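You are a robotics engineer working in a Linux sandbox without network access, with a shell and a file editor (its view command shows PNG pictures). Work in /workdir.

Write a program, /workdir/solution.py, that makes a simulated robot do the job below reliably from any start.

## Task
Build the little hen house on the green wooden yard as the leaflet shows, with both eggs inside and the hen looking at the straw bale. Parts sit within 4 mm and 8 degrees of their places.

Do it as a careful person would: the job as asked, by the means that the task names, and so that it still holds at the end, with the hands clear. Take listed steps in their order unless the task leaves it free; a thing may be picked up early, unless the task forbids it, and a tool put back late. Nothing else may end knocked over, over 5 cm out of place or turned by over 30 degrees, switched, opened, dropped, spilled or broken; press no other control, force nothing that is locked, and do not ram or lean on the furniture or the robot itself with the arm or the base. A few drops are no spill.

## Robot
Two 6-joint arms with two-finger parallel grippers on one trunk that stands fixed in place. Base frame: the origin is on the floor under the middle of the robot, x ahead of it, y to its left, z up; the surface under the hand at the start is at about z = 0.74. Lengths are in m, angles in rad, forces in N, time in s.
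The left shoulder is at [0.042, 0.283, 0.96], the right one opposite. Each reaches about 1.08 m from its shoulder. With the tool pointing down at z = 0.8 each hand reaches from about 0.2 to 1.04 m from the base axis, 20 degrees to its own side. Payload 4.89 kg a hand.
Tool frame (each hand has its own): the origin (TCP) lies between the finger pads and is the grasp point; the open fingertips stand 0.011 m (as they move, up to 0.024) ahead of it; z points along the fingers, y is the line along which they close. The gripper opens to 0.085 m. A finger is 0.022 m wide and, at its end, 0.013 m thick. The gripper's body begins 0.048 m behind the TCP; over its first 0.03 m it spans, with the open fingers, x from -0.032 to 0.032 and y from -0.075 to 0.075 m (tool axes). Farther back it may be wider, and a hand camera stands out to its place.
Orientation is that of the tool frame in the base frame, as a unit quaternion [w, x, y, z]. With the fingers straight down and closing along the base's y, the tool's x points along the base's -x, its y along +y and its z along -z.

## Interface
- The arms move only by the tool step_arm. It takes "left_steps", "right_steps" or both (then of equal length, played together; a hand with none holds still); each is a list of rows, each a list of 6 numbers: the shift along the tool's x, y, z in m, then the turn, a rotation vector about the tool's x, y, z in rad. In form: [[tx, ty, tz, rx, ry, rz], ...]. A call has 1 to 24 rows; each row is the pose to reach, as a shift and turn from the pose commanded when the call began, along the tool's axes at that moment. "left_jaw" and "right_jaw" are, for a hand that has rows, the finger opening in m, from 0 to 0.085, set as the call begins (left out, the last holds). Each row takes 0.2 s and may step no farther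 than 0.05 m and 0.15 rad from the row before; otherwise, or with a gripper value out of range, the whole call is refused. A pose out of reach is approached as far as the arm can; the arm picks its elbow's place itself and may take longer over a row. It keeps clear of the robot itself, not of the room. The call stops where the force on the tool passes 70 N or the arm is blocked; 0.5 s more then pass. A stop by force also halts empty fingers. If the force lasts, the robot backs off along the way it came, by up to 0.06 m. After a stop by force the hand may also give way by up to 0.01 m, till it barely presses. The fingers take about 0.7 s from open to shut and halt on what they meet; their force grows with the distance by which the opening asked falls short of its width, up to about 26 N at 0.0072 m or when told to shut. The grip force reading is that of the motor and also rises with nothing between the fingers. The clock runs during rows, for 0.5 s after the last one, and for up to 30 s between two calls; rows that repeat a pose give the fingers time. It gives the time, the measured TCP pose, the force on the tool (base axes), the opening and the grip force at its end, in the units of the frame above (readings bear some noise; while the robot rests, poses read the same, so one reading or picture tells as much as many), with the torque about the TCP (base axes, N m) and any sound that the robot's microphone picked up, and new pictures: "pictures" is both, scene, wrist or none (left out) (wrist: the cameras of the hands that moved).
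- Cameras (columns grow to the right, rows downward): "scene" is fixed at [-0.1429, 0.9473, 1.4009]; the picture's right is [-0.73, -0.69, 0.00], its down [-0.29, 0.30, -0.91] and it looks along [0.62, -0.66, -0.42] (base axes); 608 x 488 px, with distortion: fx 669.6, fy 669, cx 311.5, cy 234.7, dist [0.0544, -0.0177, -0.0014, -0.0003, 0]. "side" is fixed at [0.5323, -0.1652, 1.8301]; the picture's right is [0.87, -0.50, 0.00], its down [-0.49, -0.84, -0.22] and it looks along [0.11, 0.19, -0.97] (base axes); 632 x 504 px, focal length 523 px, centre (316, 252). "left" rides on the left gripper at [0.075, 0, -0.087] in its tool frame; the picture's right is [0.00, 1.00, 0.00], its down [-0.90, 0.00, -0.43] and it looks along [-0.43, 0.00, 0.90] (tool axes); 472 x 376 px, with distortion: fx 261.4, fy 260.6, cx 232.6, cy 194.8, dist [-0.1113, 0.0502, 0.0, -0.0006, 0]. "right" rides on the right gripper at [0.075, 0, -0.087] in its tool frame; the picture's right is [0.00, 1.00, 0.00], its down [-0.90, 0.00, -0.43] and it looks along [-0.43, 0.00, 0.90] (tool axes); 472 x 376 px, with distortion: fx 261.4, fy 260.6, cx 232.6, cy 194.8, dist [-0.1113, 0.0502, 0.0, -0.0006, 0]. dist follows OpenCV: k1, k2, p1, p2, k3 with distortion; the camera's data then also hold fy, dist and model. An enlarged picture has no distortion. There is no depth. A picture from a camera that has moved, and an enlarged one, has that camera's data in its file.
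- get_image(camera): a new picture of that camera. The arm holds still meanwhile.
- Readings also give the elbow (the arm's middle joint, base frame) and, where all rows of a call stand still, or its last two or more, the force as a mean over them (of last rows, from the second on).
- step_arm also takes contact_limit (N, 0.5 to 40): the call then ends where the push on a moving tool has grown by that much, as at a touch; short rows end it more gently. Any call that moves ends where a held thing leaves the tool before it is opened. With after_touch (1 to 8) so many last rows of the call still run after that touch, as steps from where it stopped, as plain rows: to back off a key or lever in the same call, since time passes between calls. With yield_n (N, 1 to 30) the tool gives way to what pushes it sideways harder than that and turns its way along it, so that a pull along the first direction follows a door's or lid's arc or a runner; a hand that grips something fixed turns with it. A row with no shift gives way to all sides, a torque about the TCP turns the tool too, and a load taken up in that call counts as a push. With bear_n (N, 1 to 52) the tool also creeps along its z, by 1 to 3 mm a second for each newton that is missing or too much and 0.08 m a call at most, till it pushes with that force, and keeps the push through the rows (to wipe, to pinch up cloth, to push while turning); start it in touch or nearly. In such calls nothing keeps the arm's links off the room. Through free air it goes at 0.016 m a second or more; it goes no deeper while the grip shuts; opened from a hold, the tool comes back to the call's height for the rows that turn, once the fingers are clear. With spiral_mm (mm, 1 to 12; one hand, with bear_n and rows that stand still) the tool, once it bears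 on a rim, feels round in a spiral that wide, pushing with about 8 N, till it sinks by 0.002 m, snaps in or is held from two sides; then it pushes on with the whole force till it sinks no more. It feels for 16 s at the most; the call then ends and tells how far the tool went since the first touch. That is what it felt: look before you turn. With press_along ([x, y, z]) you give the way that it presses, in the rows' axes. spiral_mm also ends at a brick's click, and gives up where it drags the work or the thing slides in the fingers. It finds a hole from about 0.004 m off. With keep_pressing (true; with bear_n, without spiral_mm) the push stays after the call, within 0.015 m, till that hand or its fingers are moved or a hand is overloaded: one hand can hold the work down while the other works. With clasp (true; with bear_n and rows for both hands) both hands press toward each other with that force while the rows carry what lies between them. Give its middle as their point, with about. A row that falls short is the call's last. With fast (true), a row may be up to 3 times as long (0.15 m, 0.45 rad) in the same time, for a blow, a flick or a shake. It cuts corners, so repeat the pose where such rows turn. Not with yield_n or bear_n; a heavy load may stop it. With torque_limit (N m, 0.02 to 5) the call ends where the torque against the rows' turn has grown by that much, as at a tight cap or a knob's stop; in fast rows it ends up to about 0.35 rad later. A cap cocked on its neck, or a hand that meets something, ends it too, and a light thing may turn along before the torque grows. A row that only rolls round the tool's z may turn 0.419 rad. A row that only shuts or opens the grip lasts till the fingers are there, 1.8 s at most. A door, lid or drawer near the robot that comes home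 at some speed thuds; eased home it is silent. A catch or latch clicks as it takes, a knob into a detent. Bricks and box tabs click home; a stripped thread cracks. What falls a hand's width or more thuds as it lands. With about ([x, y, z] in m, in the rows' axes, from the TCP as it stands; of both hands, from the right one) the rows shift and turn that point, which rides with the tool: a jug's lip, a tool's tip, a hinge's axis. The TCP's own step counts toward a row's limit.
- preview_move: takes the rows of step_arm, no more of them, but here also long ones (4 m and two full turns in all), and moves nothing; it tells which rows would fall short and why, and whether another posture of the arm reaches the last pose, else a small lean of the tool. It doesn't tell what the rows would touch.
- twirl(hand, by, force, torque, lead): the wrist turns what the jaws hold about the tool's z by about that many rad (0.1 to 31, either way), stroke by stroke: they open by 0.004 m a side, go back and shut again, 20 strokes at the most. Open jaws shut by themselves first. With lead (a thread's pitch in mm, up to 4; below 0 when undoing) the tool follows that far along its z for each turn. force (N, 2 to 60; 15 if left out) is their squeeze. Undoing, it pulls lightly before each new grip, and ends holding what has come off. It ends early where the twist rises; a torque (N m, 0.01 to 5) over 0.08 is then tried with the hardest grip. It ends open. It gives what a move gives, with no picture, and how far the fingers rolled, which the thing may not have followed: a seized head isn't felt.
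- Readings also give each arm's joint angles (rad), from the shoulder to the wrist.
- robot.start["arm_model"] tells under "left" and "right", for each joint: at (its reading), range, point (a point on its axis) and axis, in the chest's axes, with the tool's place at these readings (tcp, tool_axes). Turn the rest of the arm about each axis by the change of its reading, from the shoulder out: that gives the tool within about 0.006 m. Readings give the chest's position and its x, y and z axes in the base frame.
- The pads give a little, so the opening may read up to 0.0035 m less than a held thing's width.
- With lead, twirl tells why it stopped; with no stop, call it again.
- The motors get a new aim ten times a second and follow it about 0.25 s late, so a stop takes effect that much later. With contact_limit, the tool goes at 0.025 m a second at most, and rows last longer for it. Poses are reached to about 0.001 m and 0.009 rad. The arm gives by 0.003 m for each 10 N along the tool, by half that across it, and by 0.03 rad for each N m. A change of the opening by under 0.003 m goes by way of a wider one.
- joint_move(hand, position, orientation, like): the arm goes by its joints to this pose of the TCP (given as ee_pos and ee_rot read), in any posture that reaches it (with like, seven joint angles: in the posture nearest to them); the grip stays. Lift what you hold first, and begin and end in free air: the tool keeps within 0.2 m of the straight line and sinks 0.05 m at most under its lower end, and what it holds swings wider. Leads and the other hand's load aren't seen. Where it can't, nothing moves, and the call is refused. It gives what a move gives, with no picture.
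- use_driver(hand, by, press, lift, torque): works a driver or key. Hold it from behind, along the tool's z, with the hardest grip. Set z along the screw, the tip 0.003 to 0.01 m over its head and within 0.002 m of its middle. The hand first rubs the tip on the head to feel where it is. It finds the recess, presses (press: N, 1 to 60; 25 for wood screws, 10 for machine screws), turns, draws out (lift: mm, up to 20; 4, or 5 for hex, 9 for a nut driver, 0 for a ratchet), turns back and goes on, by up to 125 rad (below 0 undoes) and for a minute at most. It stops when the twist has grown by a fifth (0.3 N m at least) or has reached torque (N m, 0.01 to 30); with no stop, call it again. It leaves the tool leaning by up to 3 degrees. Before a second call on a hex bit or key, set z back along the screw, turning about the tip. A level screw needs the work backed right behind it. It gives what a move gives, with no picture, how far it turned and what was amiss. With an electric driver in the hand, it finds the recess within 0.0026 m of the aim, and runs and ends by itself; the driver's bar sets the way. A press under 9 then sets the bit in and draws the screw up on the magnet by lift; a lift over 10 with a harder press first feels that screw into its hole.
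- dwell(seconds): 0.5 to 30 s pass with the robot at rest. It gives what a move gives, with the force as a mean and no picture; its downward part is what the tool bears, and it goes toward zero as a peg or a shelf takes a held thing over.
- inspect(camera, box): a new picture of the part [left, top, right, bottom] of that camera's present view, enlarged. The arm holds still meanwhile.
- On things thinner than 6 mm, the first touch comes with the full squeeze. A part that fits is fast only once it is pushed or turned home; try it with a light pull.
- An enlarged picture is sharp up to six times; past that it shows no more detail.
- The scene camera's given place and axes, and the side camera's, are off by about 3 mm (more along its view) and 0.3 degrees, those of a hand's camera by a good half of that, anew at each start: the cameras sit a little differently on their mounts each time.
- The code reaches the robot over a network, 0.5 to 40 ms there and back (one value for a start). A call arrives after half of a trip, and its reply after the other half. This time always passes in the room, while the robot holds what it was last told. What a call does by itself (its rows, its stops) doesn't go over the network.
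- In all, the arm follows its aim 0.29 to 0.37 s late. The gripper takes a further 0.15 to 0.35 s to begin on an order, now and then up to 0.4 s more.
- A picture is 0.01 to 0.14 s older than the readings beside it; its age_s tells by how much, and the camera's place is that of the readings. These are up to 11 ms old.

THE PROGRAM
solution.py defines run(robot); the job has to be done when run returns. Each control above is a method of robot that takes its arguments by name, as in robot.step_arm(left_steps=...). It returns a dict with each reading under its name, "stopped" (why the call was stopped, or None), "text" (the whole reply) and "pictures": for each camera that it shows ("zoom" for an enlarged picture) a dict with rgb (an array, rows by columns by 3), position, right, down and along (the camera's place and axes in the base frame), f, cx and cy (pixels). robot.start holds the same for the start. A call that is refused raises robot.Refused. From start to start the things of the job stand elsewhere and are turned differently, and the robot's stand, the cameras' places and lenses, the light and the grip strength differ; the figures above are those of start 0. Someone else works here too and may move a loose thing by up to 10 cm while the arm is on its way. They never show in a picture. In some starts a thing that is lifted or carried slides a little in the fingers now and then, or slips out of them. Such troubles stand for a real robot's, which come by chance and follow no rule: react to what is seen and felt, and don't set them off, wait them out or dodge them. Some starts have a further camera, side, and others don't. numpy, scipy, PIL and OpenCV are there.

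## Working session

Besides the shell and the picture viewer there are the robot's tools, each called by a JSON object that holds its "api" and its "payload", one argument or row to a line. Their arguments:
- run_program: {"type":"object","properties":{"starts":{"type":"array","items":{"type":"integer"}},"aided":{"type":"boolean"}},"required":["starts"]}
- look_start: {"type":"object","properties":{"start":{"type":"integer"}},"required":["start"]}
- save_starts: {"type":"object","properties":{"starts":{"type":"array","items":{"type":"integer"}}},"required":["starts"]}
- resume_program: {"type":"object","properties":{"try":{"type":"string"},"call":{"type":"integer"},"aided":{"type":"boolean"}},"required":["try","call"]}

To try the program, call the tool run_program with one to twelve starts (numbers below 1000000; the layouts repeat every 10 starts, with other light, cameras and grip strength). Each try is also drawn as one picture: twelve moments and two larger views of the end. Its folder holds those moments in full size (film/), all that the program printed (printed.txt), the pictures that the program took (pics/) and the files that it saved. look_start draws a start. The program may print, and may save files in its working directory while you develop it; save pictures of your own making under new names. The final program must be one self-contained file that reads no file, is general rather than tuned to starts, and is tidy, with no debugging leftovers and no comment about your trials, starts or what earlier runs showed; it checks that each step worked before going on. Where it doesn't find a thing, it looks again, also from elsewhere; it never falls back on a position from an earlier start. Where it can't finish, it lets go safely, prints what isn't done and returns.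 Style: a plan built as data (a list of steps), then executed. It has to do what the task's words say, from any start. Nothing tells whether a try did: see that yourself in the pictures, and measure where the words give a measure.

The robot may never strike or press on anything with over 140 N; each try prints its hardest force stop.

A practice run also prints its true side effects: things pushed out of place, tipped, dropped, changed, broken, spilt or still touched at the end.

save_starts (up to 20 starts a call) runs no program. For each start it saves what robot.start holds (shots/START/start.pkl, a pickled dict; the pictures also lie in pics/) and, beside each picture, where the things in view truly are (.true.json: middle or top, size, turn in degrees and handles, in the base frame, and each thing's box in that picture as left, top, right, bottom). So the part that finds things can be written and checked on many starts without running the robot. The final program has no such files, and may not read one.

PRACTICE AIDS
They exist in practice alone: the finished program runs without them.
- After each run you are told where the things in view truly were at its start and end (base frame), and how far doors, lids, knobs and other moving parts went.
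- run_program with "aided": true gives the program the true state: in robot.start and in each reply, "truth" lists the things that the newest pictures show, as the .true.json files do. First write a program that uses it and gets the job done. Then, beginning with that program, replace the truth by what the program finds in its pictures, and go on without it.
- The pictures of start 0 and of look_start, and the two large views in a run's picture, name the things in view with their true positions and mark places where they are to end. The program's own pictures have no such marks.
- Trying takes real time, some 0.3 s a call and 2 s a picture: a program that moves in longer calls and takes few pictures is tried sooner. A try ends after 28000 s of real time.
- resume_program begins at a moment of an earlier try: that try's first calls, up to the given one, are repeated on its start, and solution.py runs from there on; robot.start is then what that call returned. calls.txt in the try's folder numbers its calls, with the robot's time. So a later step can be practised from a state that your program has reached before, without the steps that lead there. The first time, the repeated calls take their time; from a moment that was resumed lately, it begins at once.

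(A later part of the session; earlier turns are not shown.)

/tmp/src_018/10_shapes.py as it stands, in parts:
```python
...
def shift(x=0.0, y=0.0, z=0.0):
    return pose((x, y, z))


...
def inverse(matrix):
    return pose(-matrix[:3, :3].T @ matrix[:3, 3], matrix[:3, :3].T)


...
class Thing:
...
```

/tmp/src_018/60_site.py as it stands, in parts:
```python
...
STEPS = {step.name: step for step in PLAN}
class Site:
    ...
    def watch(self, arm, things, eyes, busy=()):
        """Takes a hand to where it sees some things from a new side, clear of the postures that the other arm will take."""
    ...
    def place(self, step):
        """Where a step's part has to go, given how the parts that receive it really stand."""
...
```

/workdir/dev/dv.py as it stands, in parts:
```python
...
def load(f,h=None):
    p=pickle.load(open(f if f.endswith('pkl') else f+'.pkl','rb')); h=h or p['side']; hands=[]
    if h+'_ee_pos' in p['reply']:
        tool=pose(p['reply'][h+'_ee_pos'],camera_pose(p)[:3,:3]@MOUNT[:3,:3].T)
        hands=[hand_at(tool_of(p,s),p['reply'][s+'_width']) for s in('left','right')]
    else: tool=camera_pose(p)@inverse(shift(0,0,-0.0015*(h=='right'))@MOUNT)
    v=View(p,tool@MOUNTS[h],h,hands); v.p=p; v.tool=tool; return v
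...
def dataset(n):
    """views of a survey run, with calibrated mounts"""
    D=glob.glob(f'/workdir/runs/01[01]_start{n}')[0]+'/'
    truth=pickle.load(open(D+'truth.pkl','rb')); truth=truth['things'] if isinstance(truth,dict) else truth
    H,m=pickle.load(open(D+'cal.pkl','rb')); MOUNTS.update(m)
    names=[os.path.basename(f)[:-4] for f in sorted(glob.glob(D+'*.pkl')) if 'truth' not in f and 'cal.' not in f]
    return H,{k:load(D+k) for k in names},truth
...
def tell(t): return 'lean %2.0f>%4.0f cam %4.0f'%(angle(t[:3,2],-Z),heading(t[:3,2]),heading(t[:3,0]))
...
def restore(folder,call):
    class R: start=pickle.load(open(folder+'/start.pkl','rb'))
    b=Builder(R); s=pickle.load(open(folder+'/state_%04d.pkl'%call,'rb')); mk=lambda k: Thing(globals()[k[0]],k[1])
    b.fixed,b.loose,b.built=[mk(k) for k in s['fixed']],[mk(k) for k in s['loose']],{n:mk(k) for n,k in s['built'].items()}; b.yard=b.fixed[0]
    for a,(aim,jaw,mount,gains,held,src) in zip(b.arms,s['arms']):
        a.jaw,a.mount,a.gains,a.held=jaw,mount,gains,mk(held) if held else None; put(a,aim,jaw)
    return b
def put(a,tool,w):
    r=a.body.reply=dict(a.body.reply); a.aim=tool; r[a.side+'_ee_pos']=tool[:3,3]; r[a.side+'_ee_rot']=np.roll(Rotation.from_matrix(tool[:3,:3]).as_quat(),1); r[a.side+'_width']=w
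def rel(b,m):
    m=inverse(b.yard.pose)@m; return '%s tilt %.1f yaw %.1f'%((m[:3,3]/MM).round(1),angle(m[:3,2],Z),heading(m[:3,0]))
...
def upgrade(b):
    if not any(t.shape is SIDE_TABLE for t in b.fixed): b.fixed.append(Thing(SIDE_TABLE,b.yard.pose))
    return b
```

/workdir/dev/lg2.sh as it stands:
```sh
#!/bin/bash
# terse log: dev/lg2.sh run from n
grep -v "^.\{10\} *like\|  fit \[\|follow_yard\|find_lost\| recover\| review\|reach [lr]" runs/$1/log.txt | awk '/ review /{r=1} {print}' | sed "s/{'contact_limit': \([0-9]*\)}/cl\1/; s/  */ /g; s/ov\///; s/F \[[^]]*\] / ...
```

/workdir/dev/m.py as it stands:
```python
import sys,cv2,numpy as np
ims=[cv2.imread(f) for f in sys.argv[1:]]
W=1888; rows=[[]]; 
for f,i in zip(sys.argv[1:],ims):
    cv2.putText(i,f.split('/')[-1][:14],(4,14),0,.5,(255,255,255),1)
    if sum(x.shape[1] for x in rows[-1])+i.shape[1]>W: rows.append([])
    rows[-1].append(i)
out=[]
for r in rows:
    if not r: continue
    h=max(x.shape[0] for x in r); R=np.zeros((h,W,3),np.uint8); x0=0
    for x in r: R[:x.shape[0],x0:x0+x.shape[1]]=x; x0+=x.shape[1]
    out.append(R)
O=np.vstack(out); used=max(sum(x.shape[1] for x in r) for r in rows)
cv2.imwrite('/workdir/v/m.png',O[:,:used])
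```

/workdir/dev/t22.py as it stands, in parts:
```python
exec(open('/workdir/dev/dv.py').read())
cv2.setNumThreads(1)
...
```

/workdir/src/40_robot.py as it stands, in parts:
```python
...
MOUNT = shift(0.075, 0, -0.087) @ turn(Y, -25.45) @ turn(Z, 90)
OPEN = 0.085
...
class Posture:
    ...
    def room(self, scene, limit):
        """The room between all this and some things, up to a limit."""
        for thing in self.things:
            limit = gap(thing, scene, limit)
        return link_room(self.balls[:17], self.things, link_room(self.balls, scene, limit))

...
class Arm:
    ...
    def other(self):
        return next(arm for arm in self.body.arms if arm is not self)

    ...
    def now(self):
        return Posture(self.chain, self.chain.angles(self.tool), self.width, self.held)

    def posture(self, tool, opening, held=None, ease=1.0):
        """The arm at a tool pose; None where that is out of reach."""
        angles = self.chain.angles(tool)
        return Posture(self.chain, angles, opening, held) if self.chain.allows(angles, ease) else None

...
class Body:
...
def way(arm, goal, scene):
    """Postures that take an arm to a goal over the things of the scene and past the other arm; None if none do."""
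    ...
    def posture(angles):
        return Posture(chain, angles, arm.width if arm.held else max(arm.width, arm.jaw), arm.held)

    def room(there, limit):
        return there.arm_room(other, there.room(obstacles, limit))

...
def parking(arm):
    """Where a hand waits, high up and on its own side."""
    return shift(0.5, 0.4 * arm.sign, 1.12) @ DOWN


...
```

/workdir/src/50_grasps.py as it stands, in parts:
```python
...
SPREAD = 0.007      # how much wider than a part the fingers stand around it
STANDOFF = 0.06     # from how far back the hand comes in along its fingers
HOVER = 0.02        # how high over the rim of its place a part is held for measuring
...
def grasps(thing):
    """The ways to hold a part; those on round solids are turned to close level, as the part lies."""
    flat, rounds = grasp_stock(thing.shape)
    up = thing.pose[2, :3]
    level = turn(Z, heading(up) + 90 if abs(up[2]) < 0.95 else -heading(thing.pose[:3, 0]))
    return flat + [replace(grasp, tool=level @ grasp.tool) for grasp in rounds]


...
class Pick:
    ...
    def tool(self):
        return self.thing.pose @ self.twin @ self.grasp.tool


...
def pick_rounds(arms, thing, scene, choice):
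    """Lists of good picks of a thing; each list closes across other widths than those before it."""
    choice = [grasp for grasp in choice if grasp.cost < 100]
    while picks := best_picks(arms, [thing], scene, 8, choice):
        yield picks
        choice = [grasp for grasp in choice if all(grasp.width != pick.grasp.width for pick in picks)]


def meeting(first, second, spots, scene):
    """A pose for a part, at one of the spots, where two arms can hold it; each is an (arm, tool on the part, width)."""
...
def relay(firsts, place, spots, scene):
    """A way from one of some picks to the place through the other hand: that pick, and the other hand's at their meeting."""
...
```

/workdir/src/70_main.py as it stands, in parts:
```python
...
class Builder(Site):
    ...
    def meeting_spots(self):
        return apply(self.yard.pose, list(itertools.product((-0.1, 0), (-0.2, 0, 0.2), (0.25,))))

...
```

```bash
cd /workdir; for s in 84 74 83; do echo == $s; W=175 dev/lg2.sh 020_start$s "========" 90 | grep -v "rated\|find " | head -26; done
```

```text
== 84
 0/ 1 build ======== weather vane call 0
 0/ 46 push right [ 192.5 -340.3 -29.2] tilt 180.0 yaw 179.9 dir -90
 45/ 47 move r cl5 tool [ 192.9 -370.4 -5. ] tilt 179.7 yaw 179.9 w 0.1 CONTACT
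 49/ 47 TROUBLE the weather vane was hemmed in
 160/ 69 build ======== weather vane call 41
 160/ 102 pick_up right cost 105(75) w 18 tip [-1. -4. 0.] lean 4>-47 cam 153
 202/ 103 measure weather vane share 0.81 w 137 [ 201.6 -408.3 -25.6] tilt 93.7 yaw -137.5 006_weather_vane
 212/ 103 move r cl20 tip [ 202. -408.2 7. ] tilt 94.0 yaw -137.4 w 16.8 
 212/ 103 pick_up -> width 16.8
 212/ 103 hand_over 
 220/ 106 gauge 
 225/ 109 gauge -> 1.2
 232/ 110 measure weather vane share 0.64 w 139 [-99.1 1.2 252.6] tilt 72.7 yaw -102.1 009_weather_vane
 257/ 111 gauge 
 262/ 116 put_aside 
 277/ 117 move l cl15 tip [110. 240.9 23.6] tilt 0.3 yaw -89.9 w 4.0 
 281/ 117 move l cl3 tip [109.8 241. -6.6] tilt 0.3 yaw -90.1 w 4.0 CONTACT
 285/ 117 TROUBLE the weather vane has shifted far in the fingers
 285/ 117 TROUBLE the weather vane has shifted far in the fingers
 376/ 140 build ======== weather vane call 108
 376/ 140 pick_up left cost 93(42) w 3 tip [ 5. 0. 12.] lean 0>-155 cam 90
 386/ 140 measure weather vane share 0.75 w 84 [110.6 241. -7. ] tilt 0.4 yaw -90.0 018_weather_vane
 396/ 141 move l cl20 tip [110.3 241.1 25.2] tilt 0.1 yaw -89.9 w 4.2 
 396/ 141 pick_up -> width 4.2
 400/ 141 gauge 
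 404/ 144 gauge -> 0.7
== 74
 0/ 1 build ======== weather vane call 0
 0/ 44 push right [ 194.2 -339. -29.4] tilt 180.0 yaw -179.8 dir -90
 47/ 45 move r cl5 tool [ 194.4 -379. -4.1] tilt 179.8 yaw -179.8 w 0.0 CONTACT
 51/ 45 TROUBLE the weather vane was hemmed in
 163/ 68 build ======== weather vane call 41
 163/ 102 pick_up right cost 108(76) w 18 tip [-0. -2. 0.] lean 4>-60 cam -40
 206/ 103 measure weather vane share 0.82 w 154 [ 199.9 -414.7 -25.1] tilt 94.4 yaw -150.8 006_weather_vane
 216/ 103 move r cl20 tip [ 199.5 -414.9 7.1] tilt 94.5 yaw -150.6 w 17.0 
 216/ 103 pick_up -> width 17.0
 216/ 103 hand_over 
 224/ 105 gauge 
 229/ 108 gauge -> 1.5
 234/ 109 measure weather vane share 0.57 w 84 [-98.2 -1.4 249.5] tilt 44.7 yaw -152.7 009_weather_vane
 256/ 109 gauge 
 261/ 112 gauge -> 6.9
 264/ 112 gauge 
 264/ 116 put_aside 
 279/ 116 move l cl15 tip [-110.3 -160. 23.6] tilt 0.1 yaw -90.2 w 2.6 
 282/ 116 move l cl3 tip [-110. -160.3 -6.5] tilt 0.1 yaw -90.4 w 2.6 CONTACT
 286/ 116 TROUBLE the weather vane has shifted far in the fingers
 286/ 116 TROUBLE the weather vane has shifted far in the fingers
 401/ 144 build ======== weather vane call 115
 401/ 145 pick_up right cost 87(41) w 3 tip [10. 0. 12.] lean 0>8 cam -90
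 412/ 145 measure weather vane share 0.77 w 86 [-110.2 -160.5 -7. ] tilt 0.3 yaw -90.0 020_weather_vane
 422/ 145 move r cl20 tip [-110.7 -160.9 25.4] tilt 0.1 yaw -89.7 w 3.9 
 422/ 145 pick_up -> width 3.9
== 83
 0/ 1 build ======== weather vane call 0
 0/ 91 push right [ 191.8 -331.8 -30.5] tilt 180.0 yaw -179.9 dir -90
 51/ 91 TROUBLE the weather vane was hemmed in
 168/ 115 build ======== weather vane call 42
 168/ 163 pick_up right cost 101(73) w 18 tip [-1. -4. -0.] lean 4>118 cam 118
 209/ 164 measure weather vane share 0.80 w 135 [ 186.7 -437.4 -26.1] tilt 86.0 yaw -151.1 006_weather_vane
 224/ 164 move r cl20 tip [ 187.5 -437.9 6. ] tilt 86.1 yaw -151.0 w 17.2 
 224/ 164 pick_up -> width 17.2
 224/ 164 hand_over 
 233/ 166 gauge 
 237/ 170 gauge -> 1.5
 237/ 171 TROUBLE the left hand has no free way
 237/ 171 TROUBLE the left hand has no free way
 290/ 180 build ======== weather vane call 78
 290/ 180 hand_over 
 300/ 183 gauge 
 305/ 186 gauge -> 0.4
 311/ 186 measure weather vane share 0.67 w 158 [-100.2 -200.8 248.3] tilt 59.2 yaw -115.6 012_weather_vane
 328/ 187 gauge 
 333/ 190 gauge -> 1.5
 333/ 190 DEV READY
 333/ 190 END roof [ 0.1 -0.1 0.03] 0.1
 333/ 190 yard [624.6 124.65 773.63] real 653 calls 97 MB 152
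```

```bash
cd /workdir; for s in 82 77 79; do echo == $s; W=175 dev/lg2.sh 020_start$s "======== left egg" 190 | grep "pick_up [lr]\|DROP\|TROUBLE\|measure egg\|hand_over\|put_aside\|push\|insert ->\|move. r cl4" | awk '{k=$0; sub(/^ *[0-9]+\/ *[0-9]+ /,"",k); if(k!=p) print; p=k}' | head -28; done
```

```text
== 82
 62/ 18 pick_up right cost 96(44) w 25 tip [-0. -0. 11.] lean 0>-157 cam -150
 82/ 19 measure egg share 0.86 w 29 [ -44.9 -290.3 -14.9] tilt 0.2 yaw 0.9 005_egg
 94/ 19 DEV DROP egg [ -46. -290. 82.4] tilt 0.5 yaw 0.9
 97/ 19 TROUBLE the egg slipped out of the fingers
 207/ 53 pick_up right cost 99(49) w 25 tip [ 1. 4. 11.] lean 2>18 cam -150
 220/ 53 measure egg share 0.88 w 34 [ -76.5 -276.6 -8.6] tilt 1.3 yaw 9.0 012_egg
 268/ 57 insert -> True
 272/ 57 measure egg share 0.66 w 38 [-0.8 15.8 5.8] tilt 0.3 yaw 0.6 015_egg
 272/ 62 pick_up right cost 96(44) w 25 tip [-0. -0. 11.] lean 0>-115 cam -90
 289/ 62 measure egg share 0.87 w 29 [-116.7 -290.1 -15. ] tilt 0.2 yaw 0.0 016_egg
 302/ 63 DEV DROP egg [-116.4 -289.8 31.1] tilt 0.6 yaw 0.0
 305/ 63 TROUBLE the egg slipped out of the fingers
 514/ 111 measure egg share 0.53 w 34 [-0.6 16. 6. ] tilt 0.9 yaw 2.3 025_egg
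 514/ 112 TROUBLE the egg isnt to be seen
 660/ 145 measure egg share 0.65 w 52 [-0.6 15.9 6.2] tilt 0.1 yaw 1.1 033_egg
 660/ 146 TROUBLE the egg isnt to be seen
 833/ 190 measure egg share 0.71 w 64 [-0.4 16. 6. ] tilt 0.7 yaw 1.0 043_egg
 833/ 190 TROUBLE the egg isnt to be seen
 990/ 232 measure egg share 0.69 w 60 [-0.4 15.8 5.9] tilt 0.8 yaw 1.7 051_egg
 990/ 232 TROUBLE the egg isnt to be seen
1114/ 259 measure egg share 0.68 w 62 [-0.5 16.1 6.2] tilt 1.2 yaw 2.5 057_egg
1114/ 340 TROUBLE no hand can get at the egg
1184/ 348 measure egg share 0.63 w 52 [-0.2 15.8 6.2] tilt 1.1 yaw 3.8 060_egg
1203/ 351 measure egg share 0.51 w 31 [-0.2 16.1 6.1] tilt 0.8 yaw 5.3 062_egg
== 77
 74/ 15 pick_up right cost 100(44) w 25 tip [-0. -0. 11.] lean 1>-109 cam -150
 90/ 16 measure egg share 0.82 w 26 [ -44.6 -290.1 -14.9] tilt 0.5 yaw 0.5 005_egg
 102/ 17 DEV DROP egg [ -44.1 -289.8 63.3] tilt 0.6 yaw 0.4
 105/ 17 TROUBLE the egg slipped out of the fingers
 198/ 47 pick_up right cost 103(47) w 25 tip [ 0. -0. 11.] lean 1>-148 cam -90
 207/ 47 measure egg share 0.81 w 28 [-116.9 -290. -14.9] tilt 0.6 yaw -0.2 012_egg
 247/ 50 insert -> True
 251/ 50 measure egg share 0.61 w 30 [-0.4 14.8 5.8] tilt 0.7 yaw 0.5 015_egg
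 251/ 84 pick_up right cost 75(42) w 32 tip [-3. -5. 16.] lean 8>-141 cam 112
 296/ 85 measure egg share 0.49 w 16 [-150.3 -156.3 -11.2] tilt 97.3 yaw -139.1 016_egg
 308/ 85 hand_over 
 317/ 93 DEV DROP egg [-150.9 -156. 35.5] tilt 97.5 yaw -138.6
 320/ 93 TROUBLE the egg slipped out of the fingers
 419/ 120 measure egg share 0.63 w 47 [ 0.1 15. 5.9] tilt 0.0 yaw -0.5 022_egg
 419/ 196 TROUBLE no hand can get at the egg
 484/ 203 measure egg share 0.75 w 71 [-0.5 14.8 6.1] tilt 0.5 yaw -0.9 025_egg
 484/ 277 TROUBLE no hand can get at the egg
 551/ 284 measure egg share 0.69 w 56 [-0.5 15.1 5.9] tilt 1.1 yaw -0.9 028_egg
 551/ 357 TROUBLE no hand can get at the egg
 617/ 363 measure egg share 0.68 w 56 [-0.2 14.9 6. ] tilt 0.9 yaw -1.2 031_egg
 617/ 437 TROUBLE no hand can get at the egg
 684/ 444 measure egg share 0.71 w 67 [-0.1 14.8 6.1] tilt 0.1 yaw -1.8 034_egg
 684/ 525 TROUBLE no hand can get at the egg
 750/ 531 measure egg share 0.69 w 61 [-0.1 14.7 6.1] tilt 0.4 yaw -1.7 037_egg
 771/ 535 measure egg share 0.75 w 68 [-0.2 15. 5.9] tilt 0.8 yaw -1.7 039_egg
== 79
 68/ 21 pick_up right cost 96(44) w 25 tip [-0. -0. 11.] lean 1>-148 cam -150
 87/ 21 measure egg share 0.88 w 28 [ -45.2 -290. -14.8] tilt 0.1 yaw 0.6 005_egg
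 100/ 22 DEV DROP egg [ -45.3 -291.1 63.5] tilt 0.3 yaw 0.6
 103/ 22 TROUBLE the egg slipped out of the fingers
 216/ 54 pick_up right cost 97(46) w 25 tip [ 0. -0. 11.] lean 1>70 cam -90
 231/ 55 measure egg share 0.87 w 31 [-117.3 -290. -14.5] tilt 0.5 yaw -0.1 012_egg
 277/ 58 insert -> True
 281/ 59 measure egg share 0.67 w 38 [ 1.1 15.7 6.4] tilt 0.4 yaw 0.8 015_egg
 281/ 182 pick_up right cost 90(62) w 27 tip [-4. 1. 22.] lean 0>-120 cam -164
 322/ 182 measure egg share 0.79 w 37 [ 3.8 -306.6 9.4] tilt 118.7 yaw -83.7 016_egg
 333/ 182 put_aside 
 335/ 183 DEV DROP egg [ 2.2 -307.7 97.3] tilt 118.6 yaw -83.5
 338/ 183 TROUBLE the egg slipped out of the fingers
 456/ 211 measure egg share 0.64 w 50 [ 0.7 15.7 6.4] tilt 2.0 yaw 1.9 022_egg
 456/ 360 pick_up right cost 86(52) w 32 tip [-5. -0. 16.] lean 37>-68 cam -81
 500/ 360 measure egg share 0.73 w 29 [ -51.2 -323.1 7. ] tilt 95.5 yaw -89.7 024_egg
 514/ 360 TROUBLE the fingers missed the egg
 622/ 384 measure egg share 0.66 w 53 [ 0.5 15.5 6. ] tilt 2.5 yaw 2.8 030_egg
 622/ 532 pick_up right cost 98(56) w 32 tip [-7. -4. 16.] lean 45>-62 cam 102
 666/ 533 measure egg share 0.68 w 33 [ -49.4 -320.8 5.8] tilt 97.7 yaw -82.8 032_egg
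 680/ 533 TROUBLE the fingers missed the egg
 793/ 560 measure egg share 0.66 w 52 [ 0.6 15.7 6. ] tilt 2.0 yaw 3.2 038_egg
 793/ 649 pick_up right cost 68(46) w 25 tip [ 3. 4. 11.] lean 8>-150 cam -150
 835/ 649 measure egg share 0.81 w 38 [ -47.3 -318.6 5.6] tilt 96.9 yaw -66.1 040_egg
 846/ 649 hand_over 
 870/ 661 measure egg share 0.74 w 46 [ -98.6 -200.2 250.3] tilt 67.4 yaw -101.8 043_egg
 914/ 664 insert -> True
 918/ 665 measure egg share 0.72 w 22 [ 0.3 -15.5 6.2] tilt 0.4 yaw -60.4 046_egg
```

```bash
cd /workdir; grep -A12 "257/ 111 gauge" runs/020_start84/log.txt | cut -c1-200 | head -8;  grep -B3 -A6 " 264/ 112 *gauge" runs/020_start74/log.txt | cut -c1-200 | head; grep -B5 "shifted far" runs/018_start83/log.txt runs/018_start85/log.txt | grep rated | cut -c1-220
```

```text
 261/ 112   rated [('weat', 31, 0.44), ('weat', 24, 0.41), ('weat', 19, 0.38), ('weat', -41, 0.17), ('weat', -52, 0.11)] [ -0.    1.  198.4] tilt 1.6 yaw -90.7 ov/010_r_weather_vane
 261/ 112   fit [ 0.   -0.01 -0.02 -0.06 -0.   -0.13] [ 0.18 -0.16 -0.03  0.35  0.48 -0.22] [-0.01 -0.01 -0.01  0.   -0.   -0.  ] [-0.   -0.01 -0.    0.   -0.    0.  ] ov/011_fit
 261/ 112  gauge -> 6.9
 264/ 112  gauge 
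 264/ 114   rated [('weat', -18, 0.14), ('weat', -20, 0.14), ('weat', -22, 0.11), ('weat', -30, 0.1), ('weat', -35, 0.07)] [  0.5  -0.7 201.1] tilt 0.3 yaw -90.4 ov/012_r_weather_vane
 264/ 115   rated [('weat', -16, 0.15), ('weat', -19, 0.15), ('weat', -20, 0.15), ('weat', -22, 0.14), ('weat', -24, 0.14)] [  0.5  -0.4 203.3] tilt 0.3 yaw -90.4 ov/013_r_weather_vane
 264/ 116   rated [('weat', -14, 0.16), ('weat', -18, 0.16), ('weat', -18, 0.16), ('weat', -22, 0.14), ('weat', -22, 0.15)] [  0.5  -0.3 203.5] tilt 0.2 yaw -90.4 ov/014_r_weather_vane
 264/ 116   put_aside 
 279/ 116    move l {'contact_limit': 15} tip [-110.3 -160.    23.6] tilt 0.1 yaw -90.2 F [-1.0, -0.2, -0.3] w 2.6 
 282/ 116    move l {'contact_limit': 3} tip [-110.  -160.3   -6.5] tilt 0.1 yaw -90.4 F [0.3, -0.3, 0.8] w 2.6 CONTACT
runs/018_start83/log.txt-2957/ 825    rated [('weat', 22, 0.4), ('weat', 9, 0.37), ('weat', -38, 0.25), ('weat', -49, 0.23), ('weat', -82, 0.12)] [-98.8   0.3 250.2] tilt 49.4 yaw -135.4 ov/218_r_weather_vane
runs/018_start83/log.txt-2957/ 827    rated [('weat', 30, 0.42), ('weat', 27, 0.41), ('weat', 19, 0.39), ('weat', 15, 0.38), ('weat', 14, 0.38)] [-98.8   0.3 250.2] tilt 49.3 yaw -135.4 ov/219_r_weather_vane
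runs/018_start83/log.txt-2957/ 828    rated [('weat', 28, 0.41), ('weat', 26, 0.41), ('weat', 23, 0.4), ('weat', 21, 0.4), ('weat', -33, 0.26)] [-98.8   0.3 250.2] tilt 49.3 yaw -135.3 ov/220_r_weather_vane
runs/018_start85/log.txt- 706/ 239   rated [('egg', 4, 0.36), ('egg', 4, 0.36), ('egg', 3, 0.35), ('egg', 2, 0.35), ('egg', 0, 0.33)] [  0.4 -15.3  33.8] tilt 2.3 yaw -8.1 ov/047_r_egg
runs/018_start85/log.txt- 706/ 240   rated [('egg', 5, 0.37), ('egg', 4, 0.36), ('egg', 3, 0.35), ('egg', 1, 0.34), ('egg', -2, 0.31)] [  0.8 -15.1  34. ] tilt 4.1 yaw -11.4 ov/048_r_egg
```

```bash
cd /workdir; grep "rated" runs/020_start84/log.txt | grep " 262/" | cut -c1-200; python3 dev/m.py runs/020_start74/ov/010_r*.jpg runs/020_start74/ov/012_r*.jpg runs/020_start84/ov/010_r*.jpg runs/018_start83/ov/219_r*.jpg runs/018_start85/ov/047_r_egg.jpg runs/020_start83/ov/013_r*.jpg
```

```text
 262/ 113   rated [('weat', 7, 0.34), ('weat', 2, 0.31), ('weat', -56, 0.13), ('weat', -74, 0.1), ('weat', -81, 0.09)] [  0.2  -1.4 204.1] tilt 0.5 yaw -90.2 ov/010_r_weather_vane
 262/ 115   rated [('weat', 19, 0.38), ('weat', 11, 0.35), ('weat', 11, 0.35), ('weat', 8, 0.34), ('weat', 5, 0.33)] [  0.2  -1.3 204. ] tilt 0.5 yaw -90.4 ov/011_r_weather_vane
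 262/ 116   rated [('weat', 21, 0.38), ('weat', 19, 0.38), ('weat', 17, 0.37), ('weat', 12, 0.35), ('weat', 3, 0.32)] [  0.3  -1.2 204. ] tilt 0.6 yaw -90.4 ov/012_r_weather_vane
```

View /workdir/v/m.png

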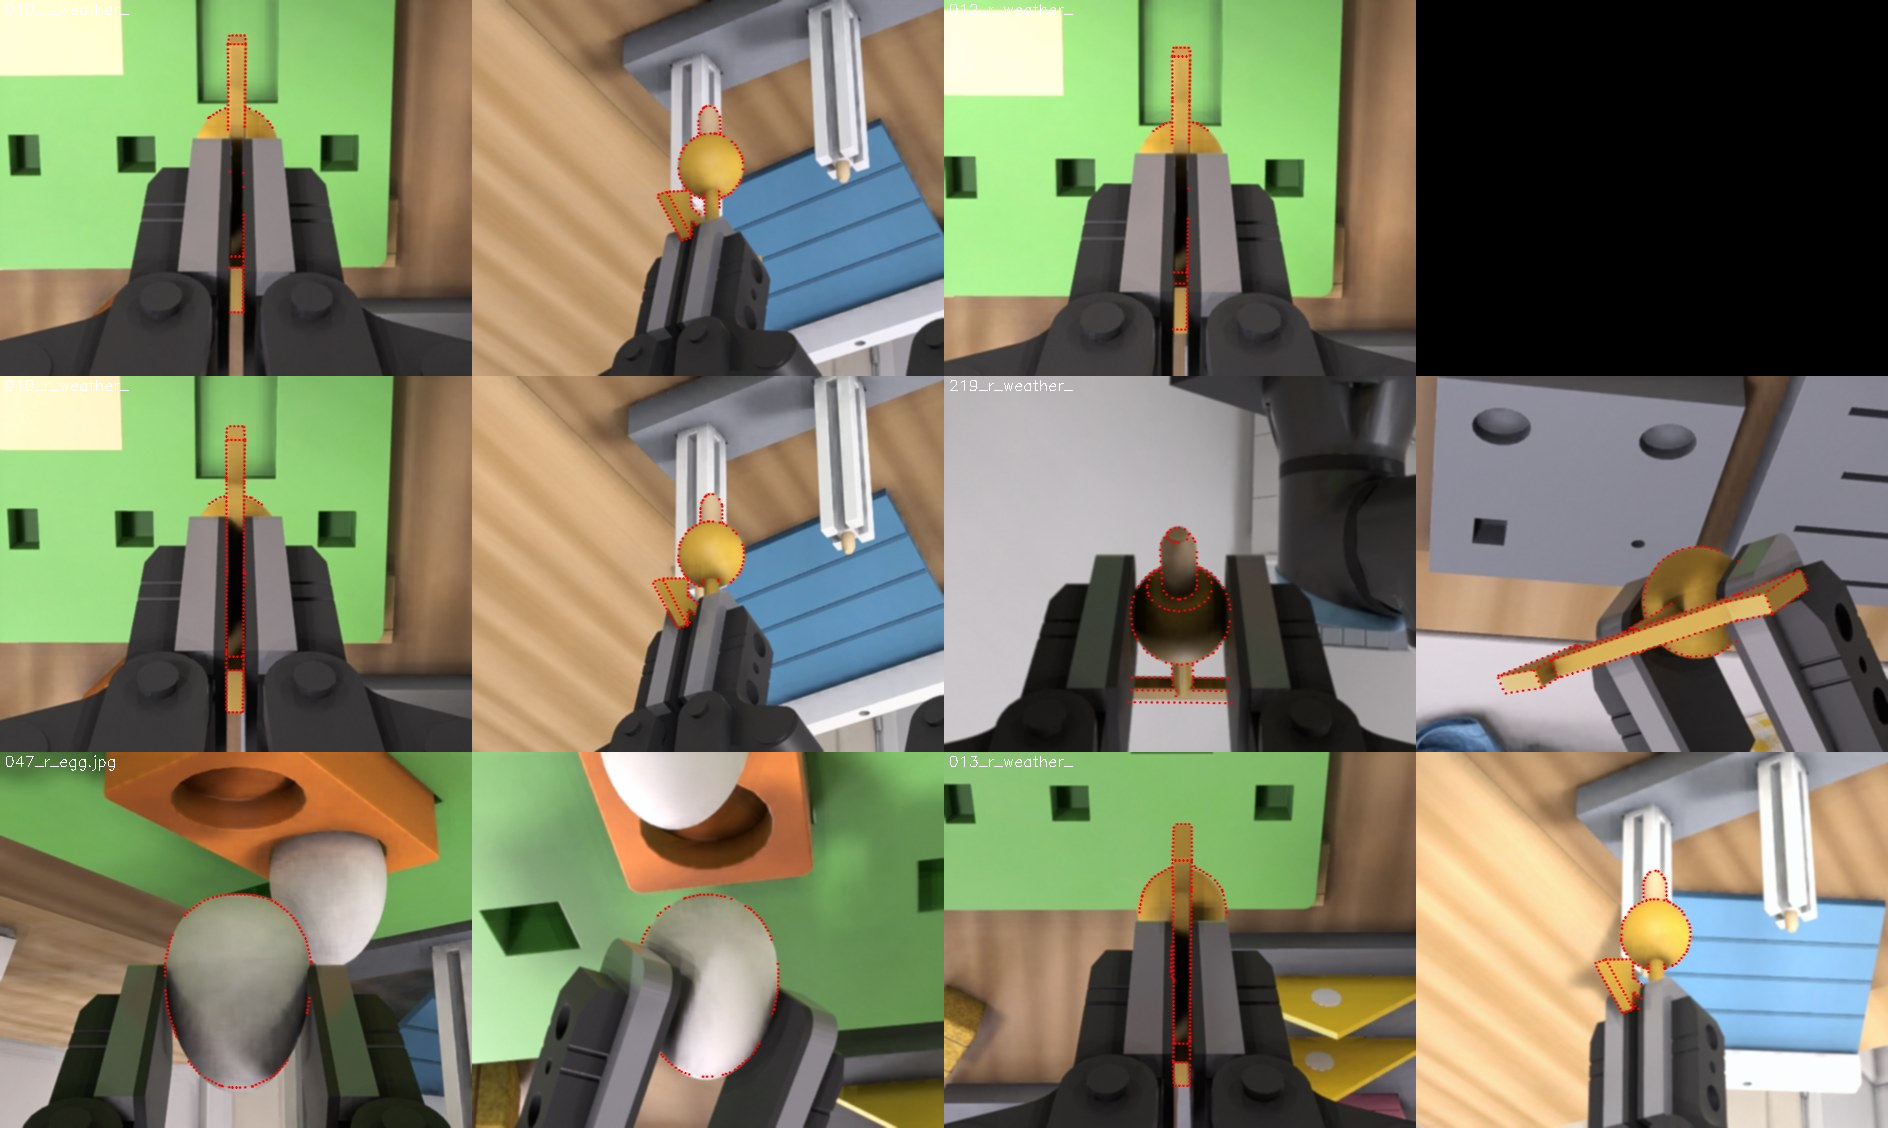

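```bash
cd /workdir; cat > dev/t23.py <<'E'
exec(open('/workdir/dev/dv.py').read())
cv2.setNumThreads(1)
b=upgrade(restore('/workdir/runs/'+sys.argv[1],int(sys.argv[2]))); step=STEPS[sys.argv[3]]; place=Thing(step.part,b.place(step))
thing=[t for t in b.loose if t.shape is step.part][0]; t0=time.process_time()
for firsts in pick_rounds(b.arms,thing,b.scene,grasps(thing)):
    r=relay(firsts,place,b.meeting_spots(),b.scene)
    if r: break
first,second=r; giver,taker=first.arm,second.arm; b.loose.remove(thing)
holds=[(giver,first.twin@first.grasp.tool,first.grasp.width),(taker,second.twin@second.grasp.tool,second.grasp.width)]
for k in range(int(sys.argv[4])):
    m=meeting(*holds,b.meeting_spots(),b.scene)
    put(taker,parking(taker),OPEN); taker.jaw=OPEN; giver.held=Thing(step.part,inverse(holds[0][1])); put(giver,shift(z=.03)@first.tool,first.grasp.width)
    w1=way(giver,m@holds[0][1],b.scene); put(giver,m@holds[0][1],first.grasp.width)
    th=giver.now.load[0]; goal=m@holds[1][1]@shift(z=-STANDOFF)
    b.travel=lambda arm,goal,jaw=None: put(arm,goal,OPEN)
    seen=b.watch(taker,[th,Thing(th.shape,shift(z=-HOVER)@th.pose)],[(giver.tool@MOUNT)[:3,3]],[giver.now]); taker.jaw=second.grasp.width+SPREAD
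    w2=way(taker,goal,b.scene); there=taker.posture(goal,OPEN); other=giver.now
    put(taker,taker.aim,taker.jaw); w3=way(taker,goal,b.scene)
    print(rel(b,m),'giver',tell(giver.tool),'taker',tell(goal),bool(w1),seen,'way open',bool(w2),'narrow',bool(w3),'room %.3f'%there.room(other.things,.05),len(w2 or []))
E
grep "========" runs/020_start83/log.txt runs/020_start79/log.txt | cut -c1-100; python3 dev/t23.py 020_start83 42 "weather vane" 14
```

```text
runs/020_start83/log.txt:   0/   1 build ======== weather vane call 0
runs/020_start83/log.txt: 168/ 115 build ======== weather vane call 42
runs/020_start83/log.txt: 290/ 180 build ======== weather vane call 78
runs/020_start79/log.txt:   0/   1 build ======== nest call 0
runs/020_start79/log.txt:  68/  13 build ======== left egg call 37
runs/020_start79/log.txt: 216/  50 build ======== left egg call 85
runs/020_start79/log.txt: 281/  59 build ======== right egg call 121
runs/020_start79/log.txt: 456/ 212 build ======== right egg call 169
runs/020_start79/log.txt: 622/ 384 build ======== right egg call 216
runs/020_start79/log.txt: 793/ 560 build ======== right egg call 262
[-100. -200.  250.] tilt 54.7 yaw -109.8 giver lean 35> 147 cam  153 taker lean 55> -27 cam   70 True True way open True narrow True room 0.032 11
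[-100.   -0.  250.] tilt 68.1 yaw -83.5 giver lean 23> 167 cam -177 taker lean 68>   3 cam   96 True True way open True narrow True room 0.032 23
[-100. -200.  250.] tilt 57.5 yaw -104.0 giver lean 33> 148 cam  162 taker lean 58> -18 cam   76 True True way open True narrow True room 0.032 13
[-100. -200.  250.] tilt 60.4 yaw -125.3 giver lean 30> 133 cam  138 taker lean 60> -42 cam   55 True True way open True narrow True room 0.032 14
[-100. -200.  250.] tilt 43.3 yaw -91.9 giver lean 47> 161 cam  173 taker lean 43>  -7 cam   88 True True way open True narrow True room 0.032 12
[-100. -200.  250.] tilt 50.7 yaw -95.1 giver lean 39> 163 cam  166 taker lean 51> -14 cam   85 True True way open True narrow True room 0.032 11
[-100. -200.  250.] tilt 48.4 yaw -84.8 giver lean 42> 179 cam  171 taker lean 48>  -9 cam   95 True True way open True narrow True room 0.032 11
[-100. -200.  250.] tilt 39.2 yaw -94.1 giver lean 52> 158 cam  172 taker lean 39>  -8 cam   86 True True way open True narrow True room 0.032 13
[-100. -200.  250.] tilt 49.3 yaw -95.9 giver lean 43> 175 cam  153 taker lean 49> -27 cam   84 True True way open True narrow True room 0.032 11
[-100. -200.  250.] tilt 43.9 yaw -87.3 giver lean 46> 170 cam  173 taker lean 44>  -7 cam   93 True True way open True narrow True room 0.032 12
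[-100. -200.  250.] tilt 61.3 yaw -104.3 giver lean 29> 162 cam  157 taker lean 61> -23 cam   76 True True way open True narrow True room 0.032 34
[-100. -200.  250.] tilt 57.1 yaw -86.2 giver lean 33> 175 cam  176 taker lean 57>  -4 cam   94 True True way open True narrow True room 0.032 12
[-100. -200.  250.] tilt 48.0 yaw -111.3 giver lean 42> 147 cam  149 taker lean 48> -31 cam   69 True True way open True narrow True room 0.032 12
[-100. -200.  250.] tilt 49.1 yaw -85.4 giver lean 41> 178 cam  171 taker lean 49>  -9 cam   94 True True way open True narrow True room 0.032 11
```

```bash
cd /workdir && ls -la src dev && wc -l src/*.py && cat dev/b.sh && ls runs | tail -30
```

```text
dev:
total 23700
drwxr-xr-x 2 agent agent     4096 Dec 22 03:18 .
drwxr-xr-x 9 agent agent     4096 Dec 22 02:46 ..
-rwxr-xr-x 1 agent agent      285 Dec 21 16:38 b.sh
-rw-r--r-- 1 agent agent     3023 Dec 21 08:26 base0.py
-rw-r--r-- 1 agent agent     1774 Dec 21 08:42 cal1.py
-rw-r--r-- 1 agent agent     2175 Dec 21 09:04 cal2.py
-rw-r--r-- 1 agent agent     2869 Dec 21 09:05 cal3.py
-rw-r--r-- 1 agent agent 24002715 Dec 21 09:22 colours.pkl
-rw-r--r-- 1 agent agent     8654 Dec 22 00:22 debug.py
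-rw-r--r-- 1 agent agent     5628 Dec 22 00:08 dv.py
-rw-r--r-- 1 agent agent     3136 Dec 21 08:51 e1.py
-rw-r--r-- 1 agent agent     1769 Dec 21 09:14 e2.py
-rw-r--r-- 1 agent agent       90 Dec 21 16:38 e3.py
-rw-r--r-- 1 agent agent     1698 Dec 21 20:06 e4.py
-rw-r--r-- 1 agent agent      652 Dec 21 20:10 e5.py
-rw-r--r-- 1 agent agent     1751 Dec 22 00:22 e6.py
-rw-r--r-- 1 agent agent     1271 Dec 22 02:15 e7.py
-rw-r--r-- 1 agent agent     1245 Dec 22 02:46 e8.py
-rw-r--r-- 1 agent agent      717 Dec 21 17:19 ed.py
-rwxr-xr-x 1 agent agent      246 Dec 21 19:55 lg.sh
-rwxr-xr-x 1 agent agent      387 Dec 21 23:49 lg2.sh
-rw-r--r-- 1 agent agent      596 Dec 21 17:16 m.py
-rw-r--r-- 1 agent agent      993 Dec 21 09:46 mkscene.py
-rw-r--r-- 1 agent agent      640 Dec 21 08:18 mont.py
-rw-r--r-- 1 agent agent      457 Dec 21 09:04 mounts0.pkl
-rw-r--r-- 1 agent agent      953 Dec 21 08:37 plot.py
-rw-r--r-- 1 agent agent    37054 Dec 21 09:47 scenes.pkl
-rw-r--r-- 1 agent agent     1091 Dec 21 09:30 t1.py
-rw-r--r-- 1 agent agent     1115 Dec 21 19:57 t10.py
-rw-r--r-- 1 agent agent     1826 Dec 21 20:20 t11.py
-rw-r--r-- 1 agent agent      480 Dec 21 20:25 t12.py
-rw-r--r-- 1 agent agent      875 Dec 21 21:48 t13.py
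-rw-r--r-- 1 agent agent      940 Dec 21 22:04 t14.py
-rw-r--r-- 1 agent agent      777 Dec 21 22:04 t15.py
-rw-r--r-- 1 agent agent     1201 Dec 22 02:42 t16.py
-rw-r--r-- 1 agent agent      924 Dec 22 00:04 t17.py
-rw-r--r-- 1 agent agent     1140 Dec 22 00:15 t18.py
-rw-r--r-- 1 agent agent     1036 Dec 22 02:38 t19.py
-rw-r--r-- 1 agent agent     1433 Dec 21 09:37 t2.py
-rw-r--r-- 1 agent agent      837 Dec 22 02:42 t20.py
-rw-r--r-- 1 agent agent     1006 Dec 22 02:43 t21.py
-rw-r--r-- 1 agent agent      761 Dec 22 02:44 t22.py
-rw-r--r-- 1 agent agent     1492 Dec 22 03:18 t23.py
-rw-r--r-- 1 agent agent     1017 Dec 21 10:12 t3.py
-rw-r--r-- 1 agent agent      958 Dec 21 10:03 t4.py
-rw-r--r-- 1 agent agent     1328 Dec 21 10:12 t5.py
-rw-r--r-- 1 agent agent      592 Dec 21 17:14 t6.py
-rw-r--r-- 1 agent agent     1272 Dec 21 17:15 t7.py
-rw-r--r-- 1 agent agent     1193 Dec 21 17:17 t8.py
-rw-r--r-- 1 agent agent     1073 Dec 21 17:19 t9.py
-rw-r--r-- 1 agent agent      278 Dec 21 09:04 vane0.pkl
-rwxr-xr-x 1 agent agent       91 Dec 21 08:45 x.sh
-rw-r--r-- 1 agent agent      805 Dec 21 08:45 xtools.py

src:
total 136
drwxr-xr-x 2 agent agent  4096 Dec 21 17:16 .
drwxr-xr-x 9 agent agent  4096 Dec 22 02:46 ..
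-rw-r--r-- 1 agent agent 10573 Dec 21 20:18 10_shapes.py
-rw-r--r-- 1 agent agent  8487 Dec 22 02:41 20_parts.py
-rw-r--r-- 1 agent agent  2037 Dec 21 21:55 25_plan.py
-rw-r--r-- 1 agent agent 27825 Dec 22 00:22 30_vision.py
-rw-r--r-- 1 agent agent 17003 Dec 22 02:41 40_robot.py
-rw-r--r-- 1 agent agent 14820 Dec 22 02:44 50_grasps.py
-rw-r--r-- 1 agent agent 14855 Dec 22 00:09 60_site.py
-rw-r--r-- 1 agent agent 16519 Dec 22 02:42 70_main.py
   270 src/10_shapes.py
   143 src/20_parts.py
    42 src/25_plan.py
   484 src/30_vision.py
   320 src/40_robot.py
   252 src/50_grasps.py
   260 src/60_site.py
   324 src/70_main.py
  2095 total
#!/bin/bash
# dev/b.sh [final | experiment.py]
cd /workdir
if [ "$1" = final ]; then cat src/*.py > solution.py; else cat src/*.py dev/debug.py $1 > solution.py; fi
python3 -m py_compile solution.py && python3 -m pyflakes solution.py 2>/dev/null; rm -rf __pycache__; wc -l solution.py
016_start59
016_start64
016_start66
017_start70
017_start71
017_start72
017_start73
017_start74
017_start75
017_start76
017_start77
017_start78
017_start79
018_start80
018_start81
018_start82
018_start83
018_start84
018_start85
018_start86
018_start87
019_start87
020_start71
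020_start74
020_start77
020_start79
020_start80
020_start82
020_start83
020_start84
```

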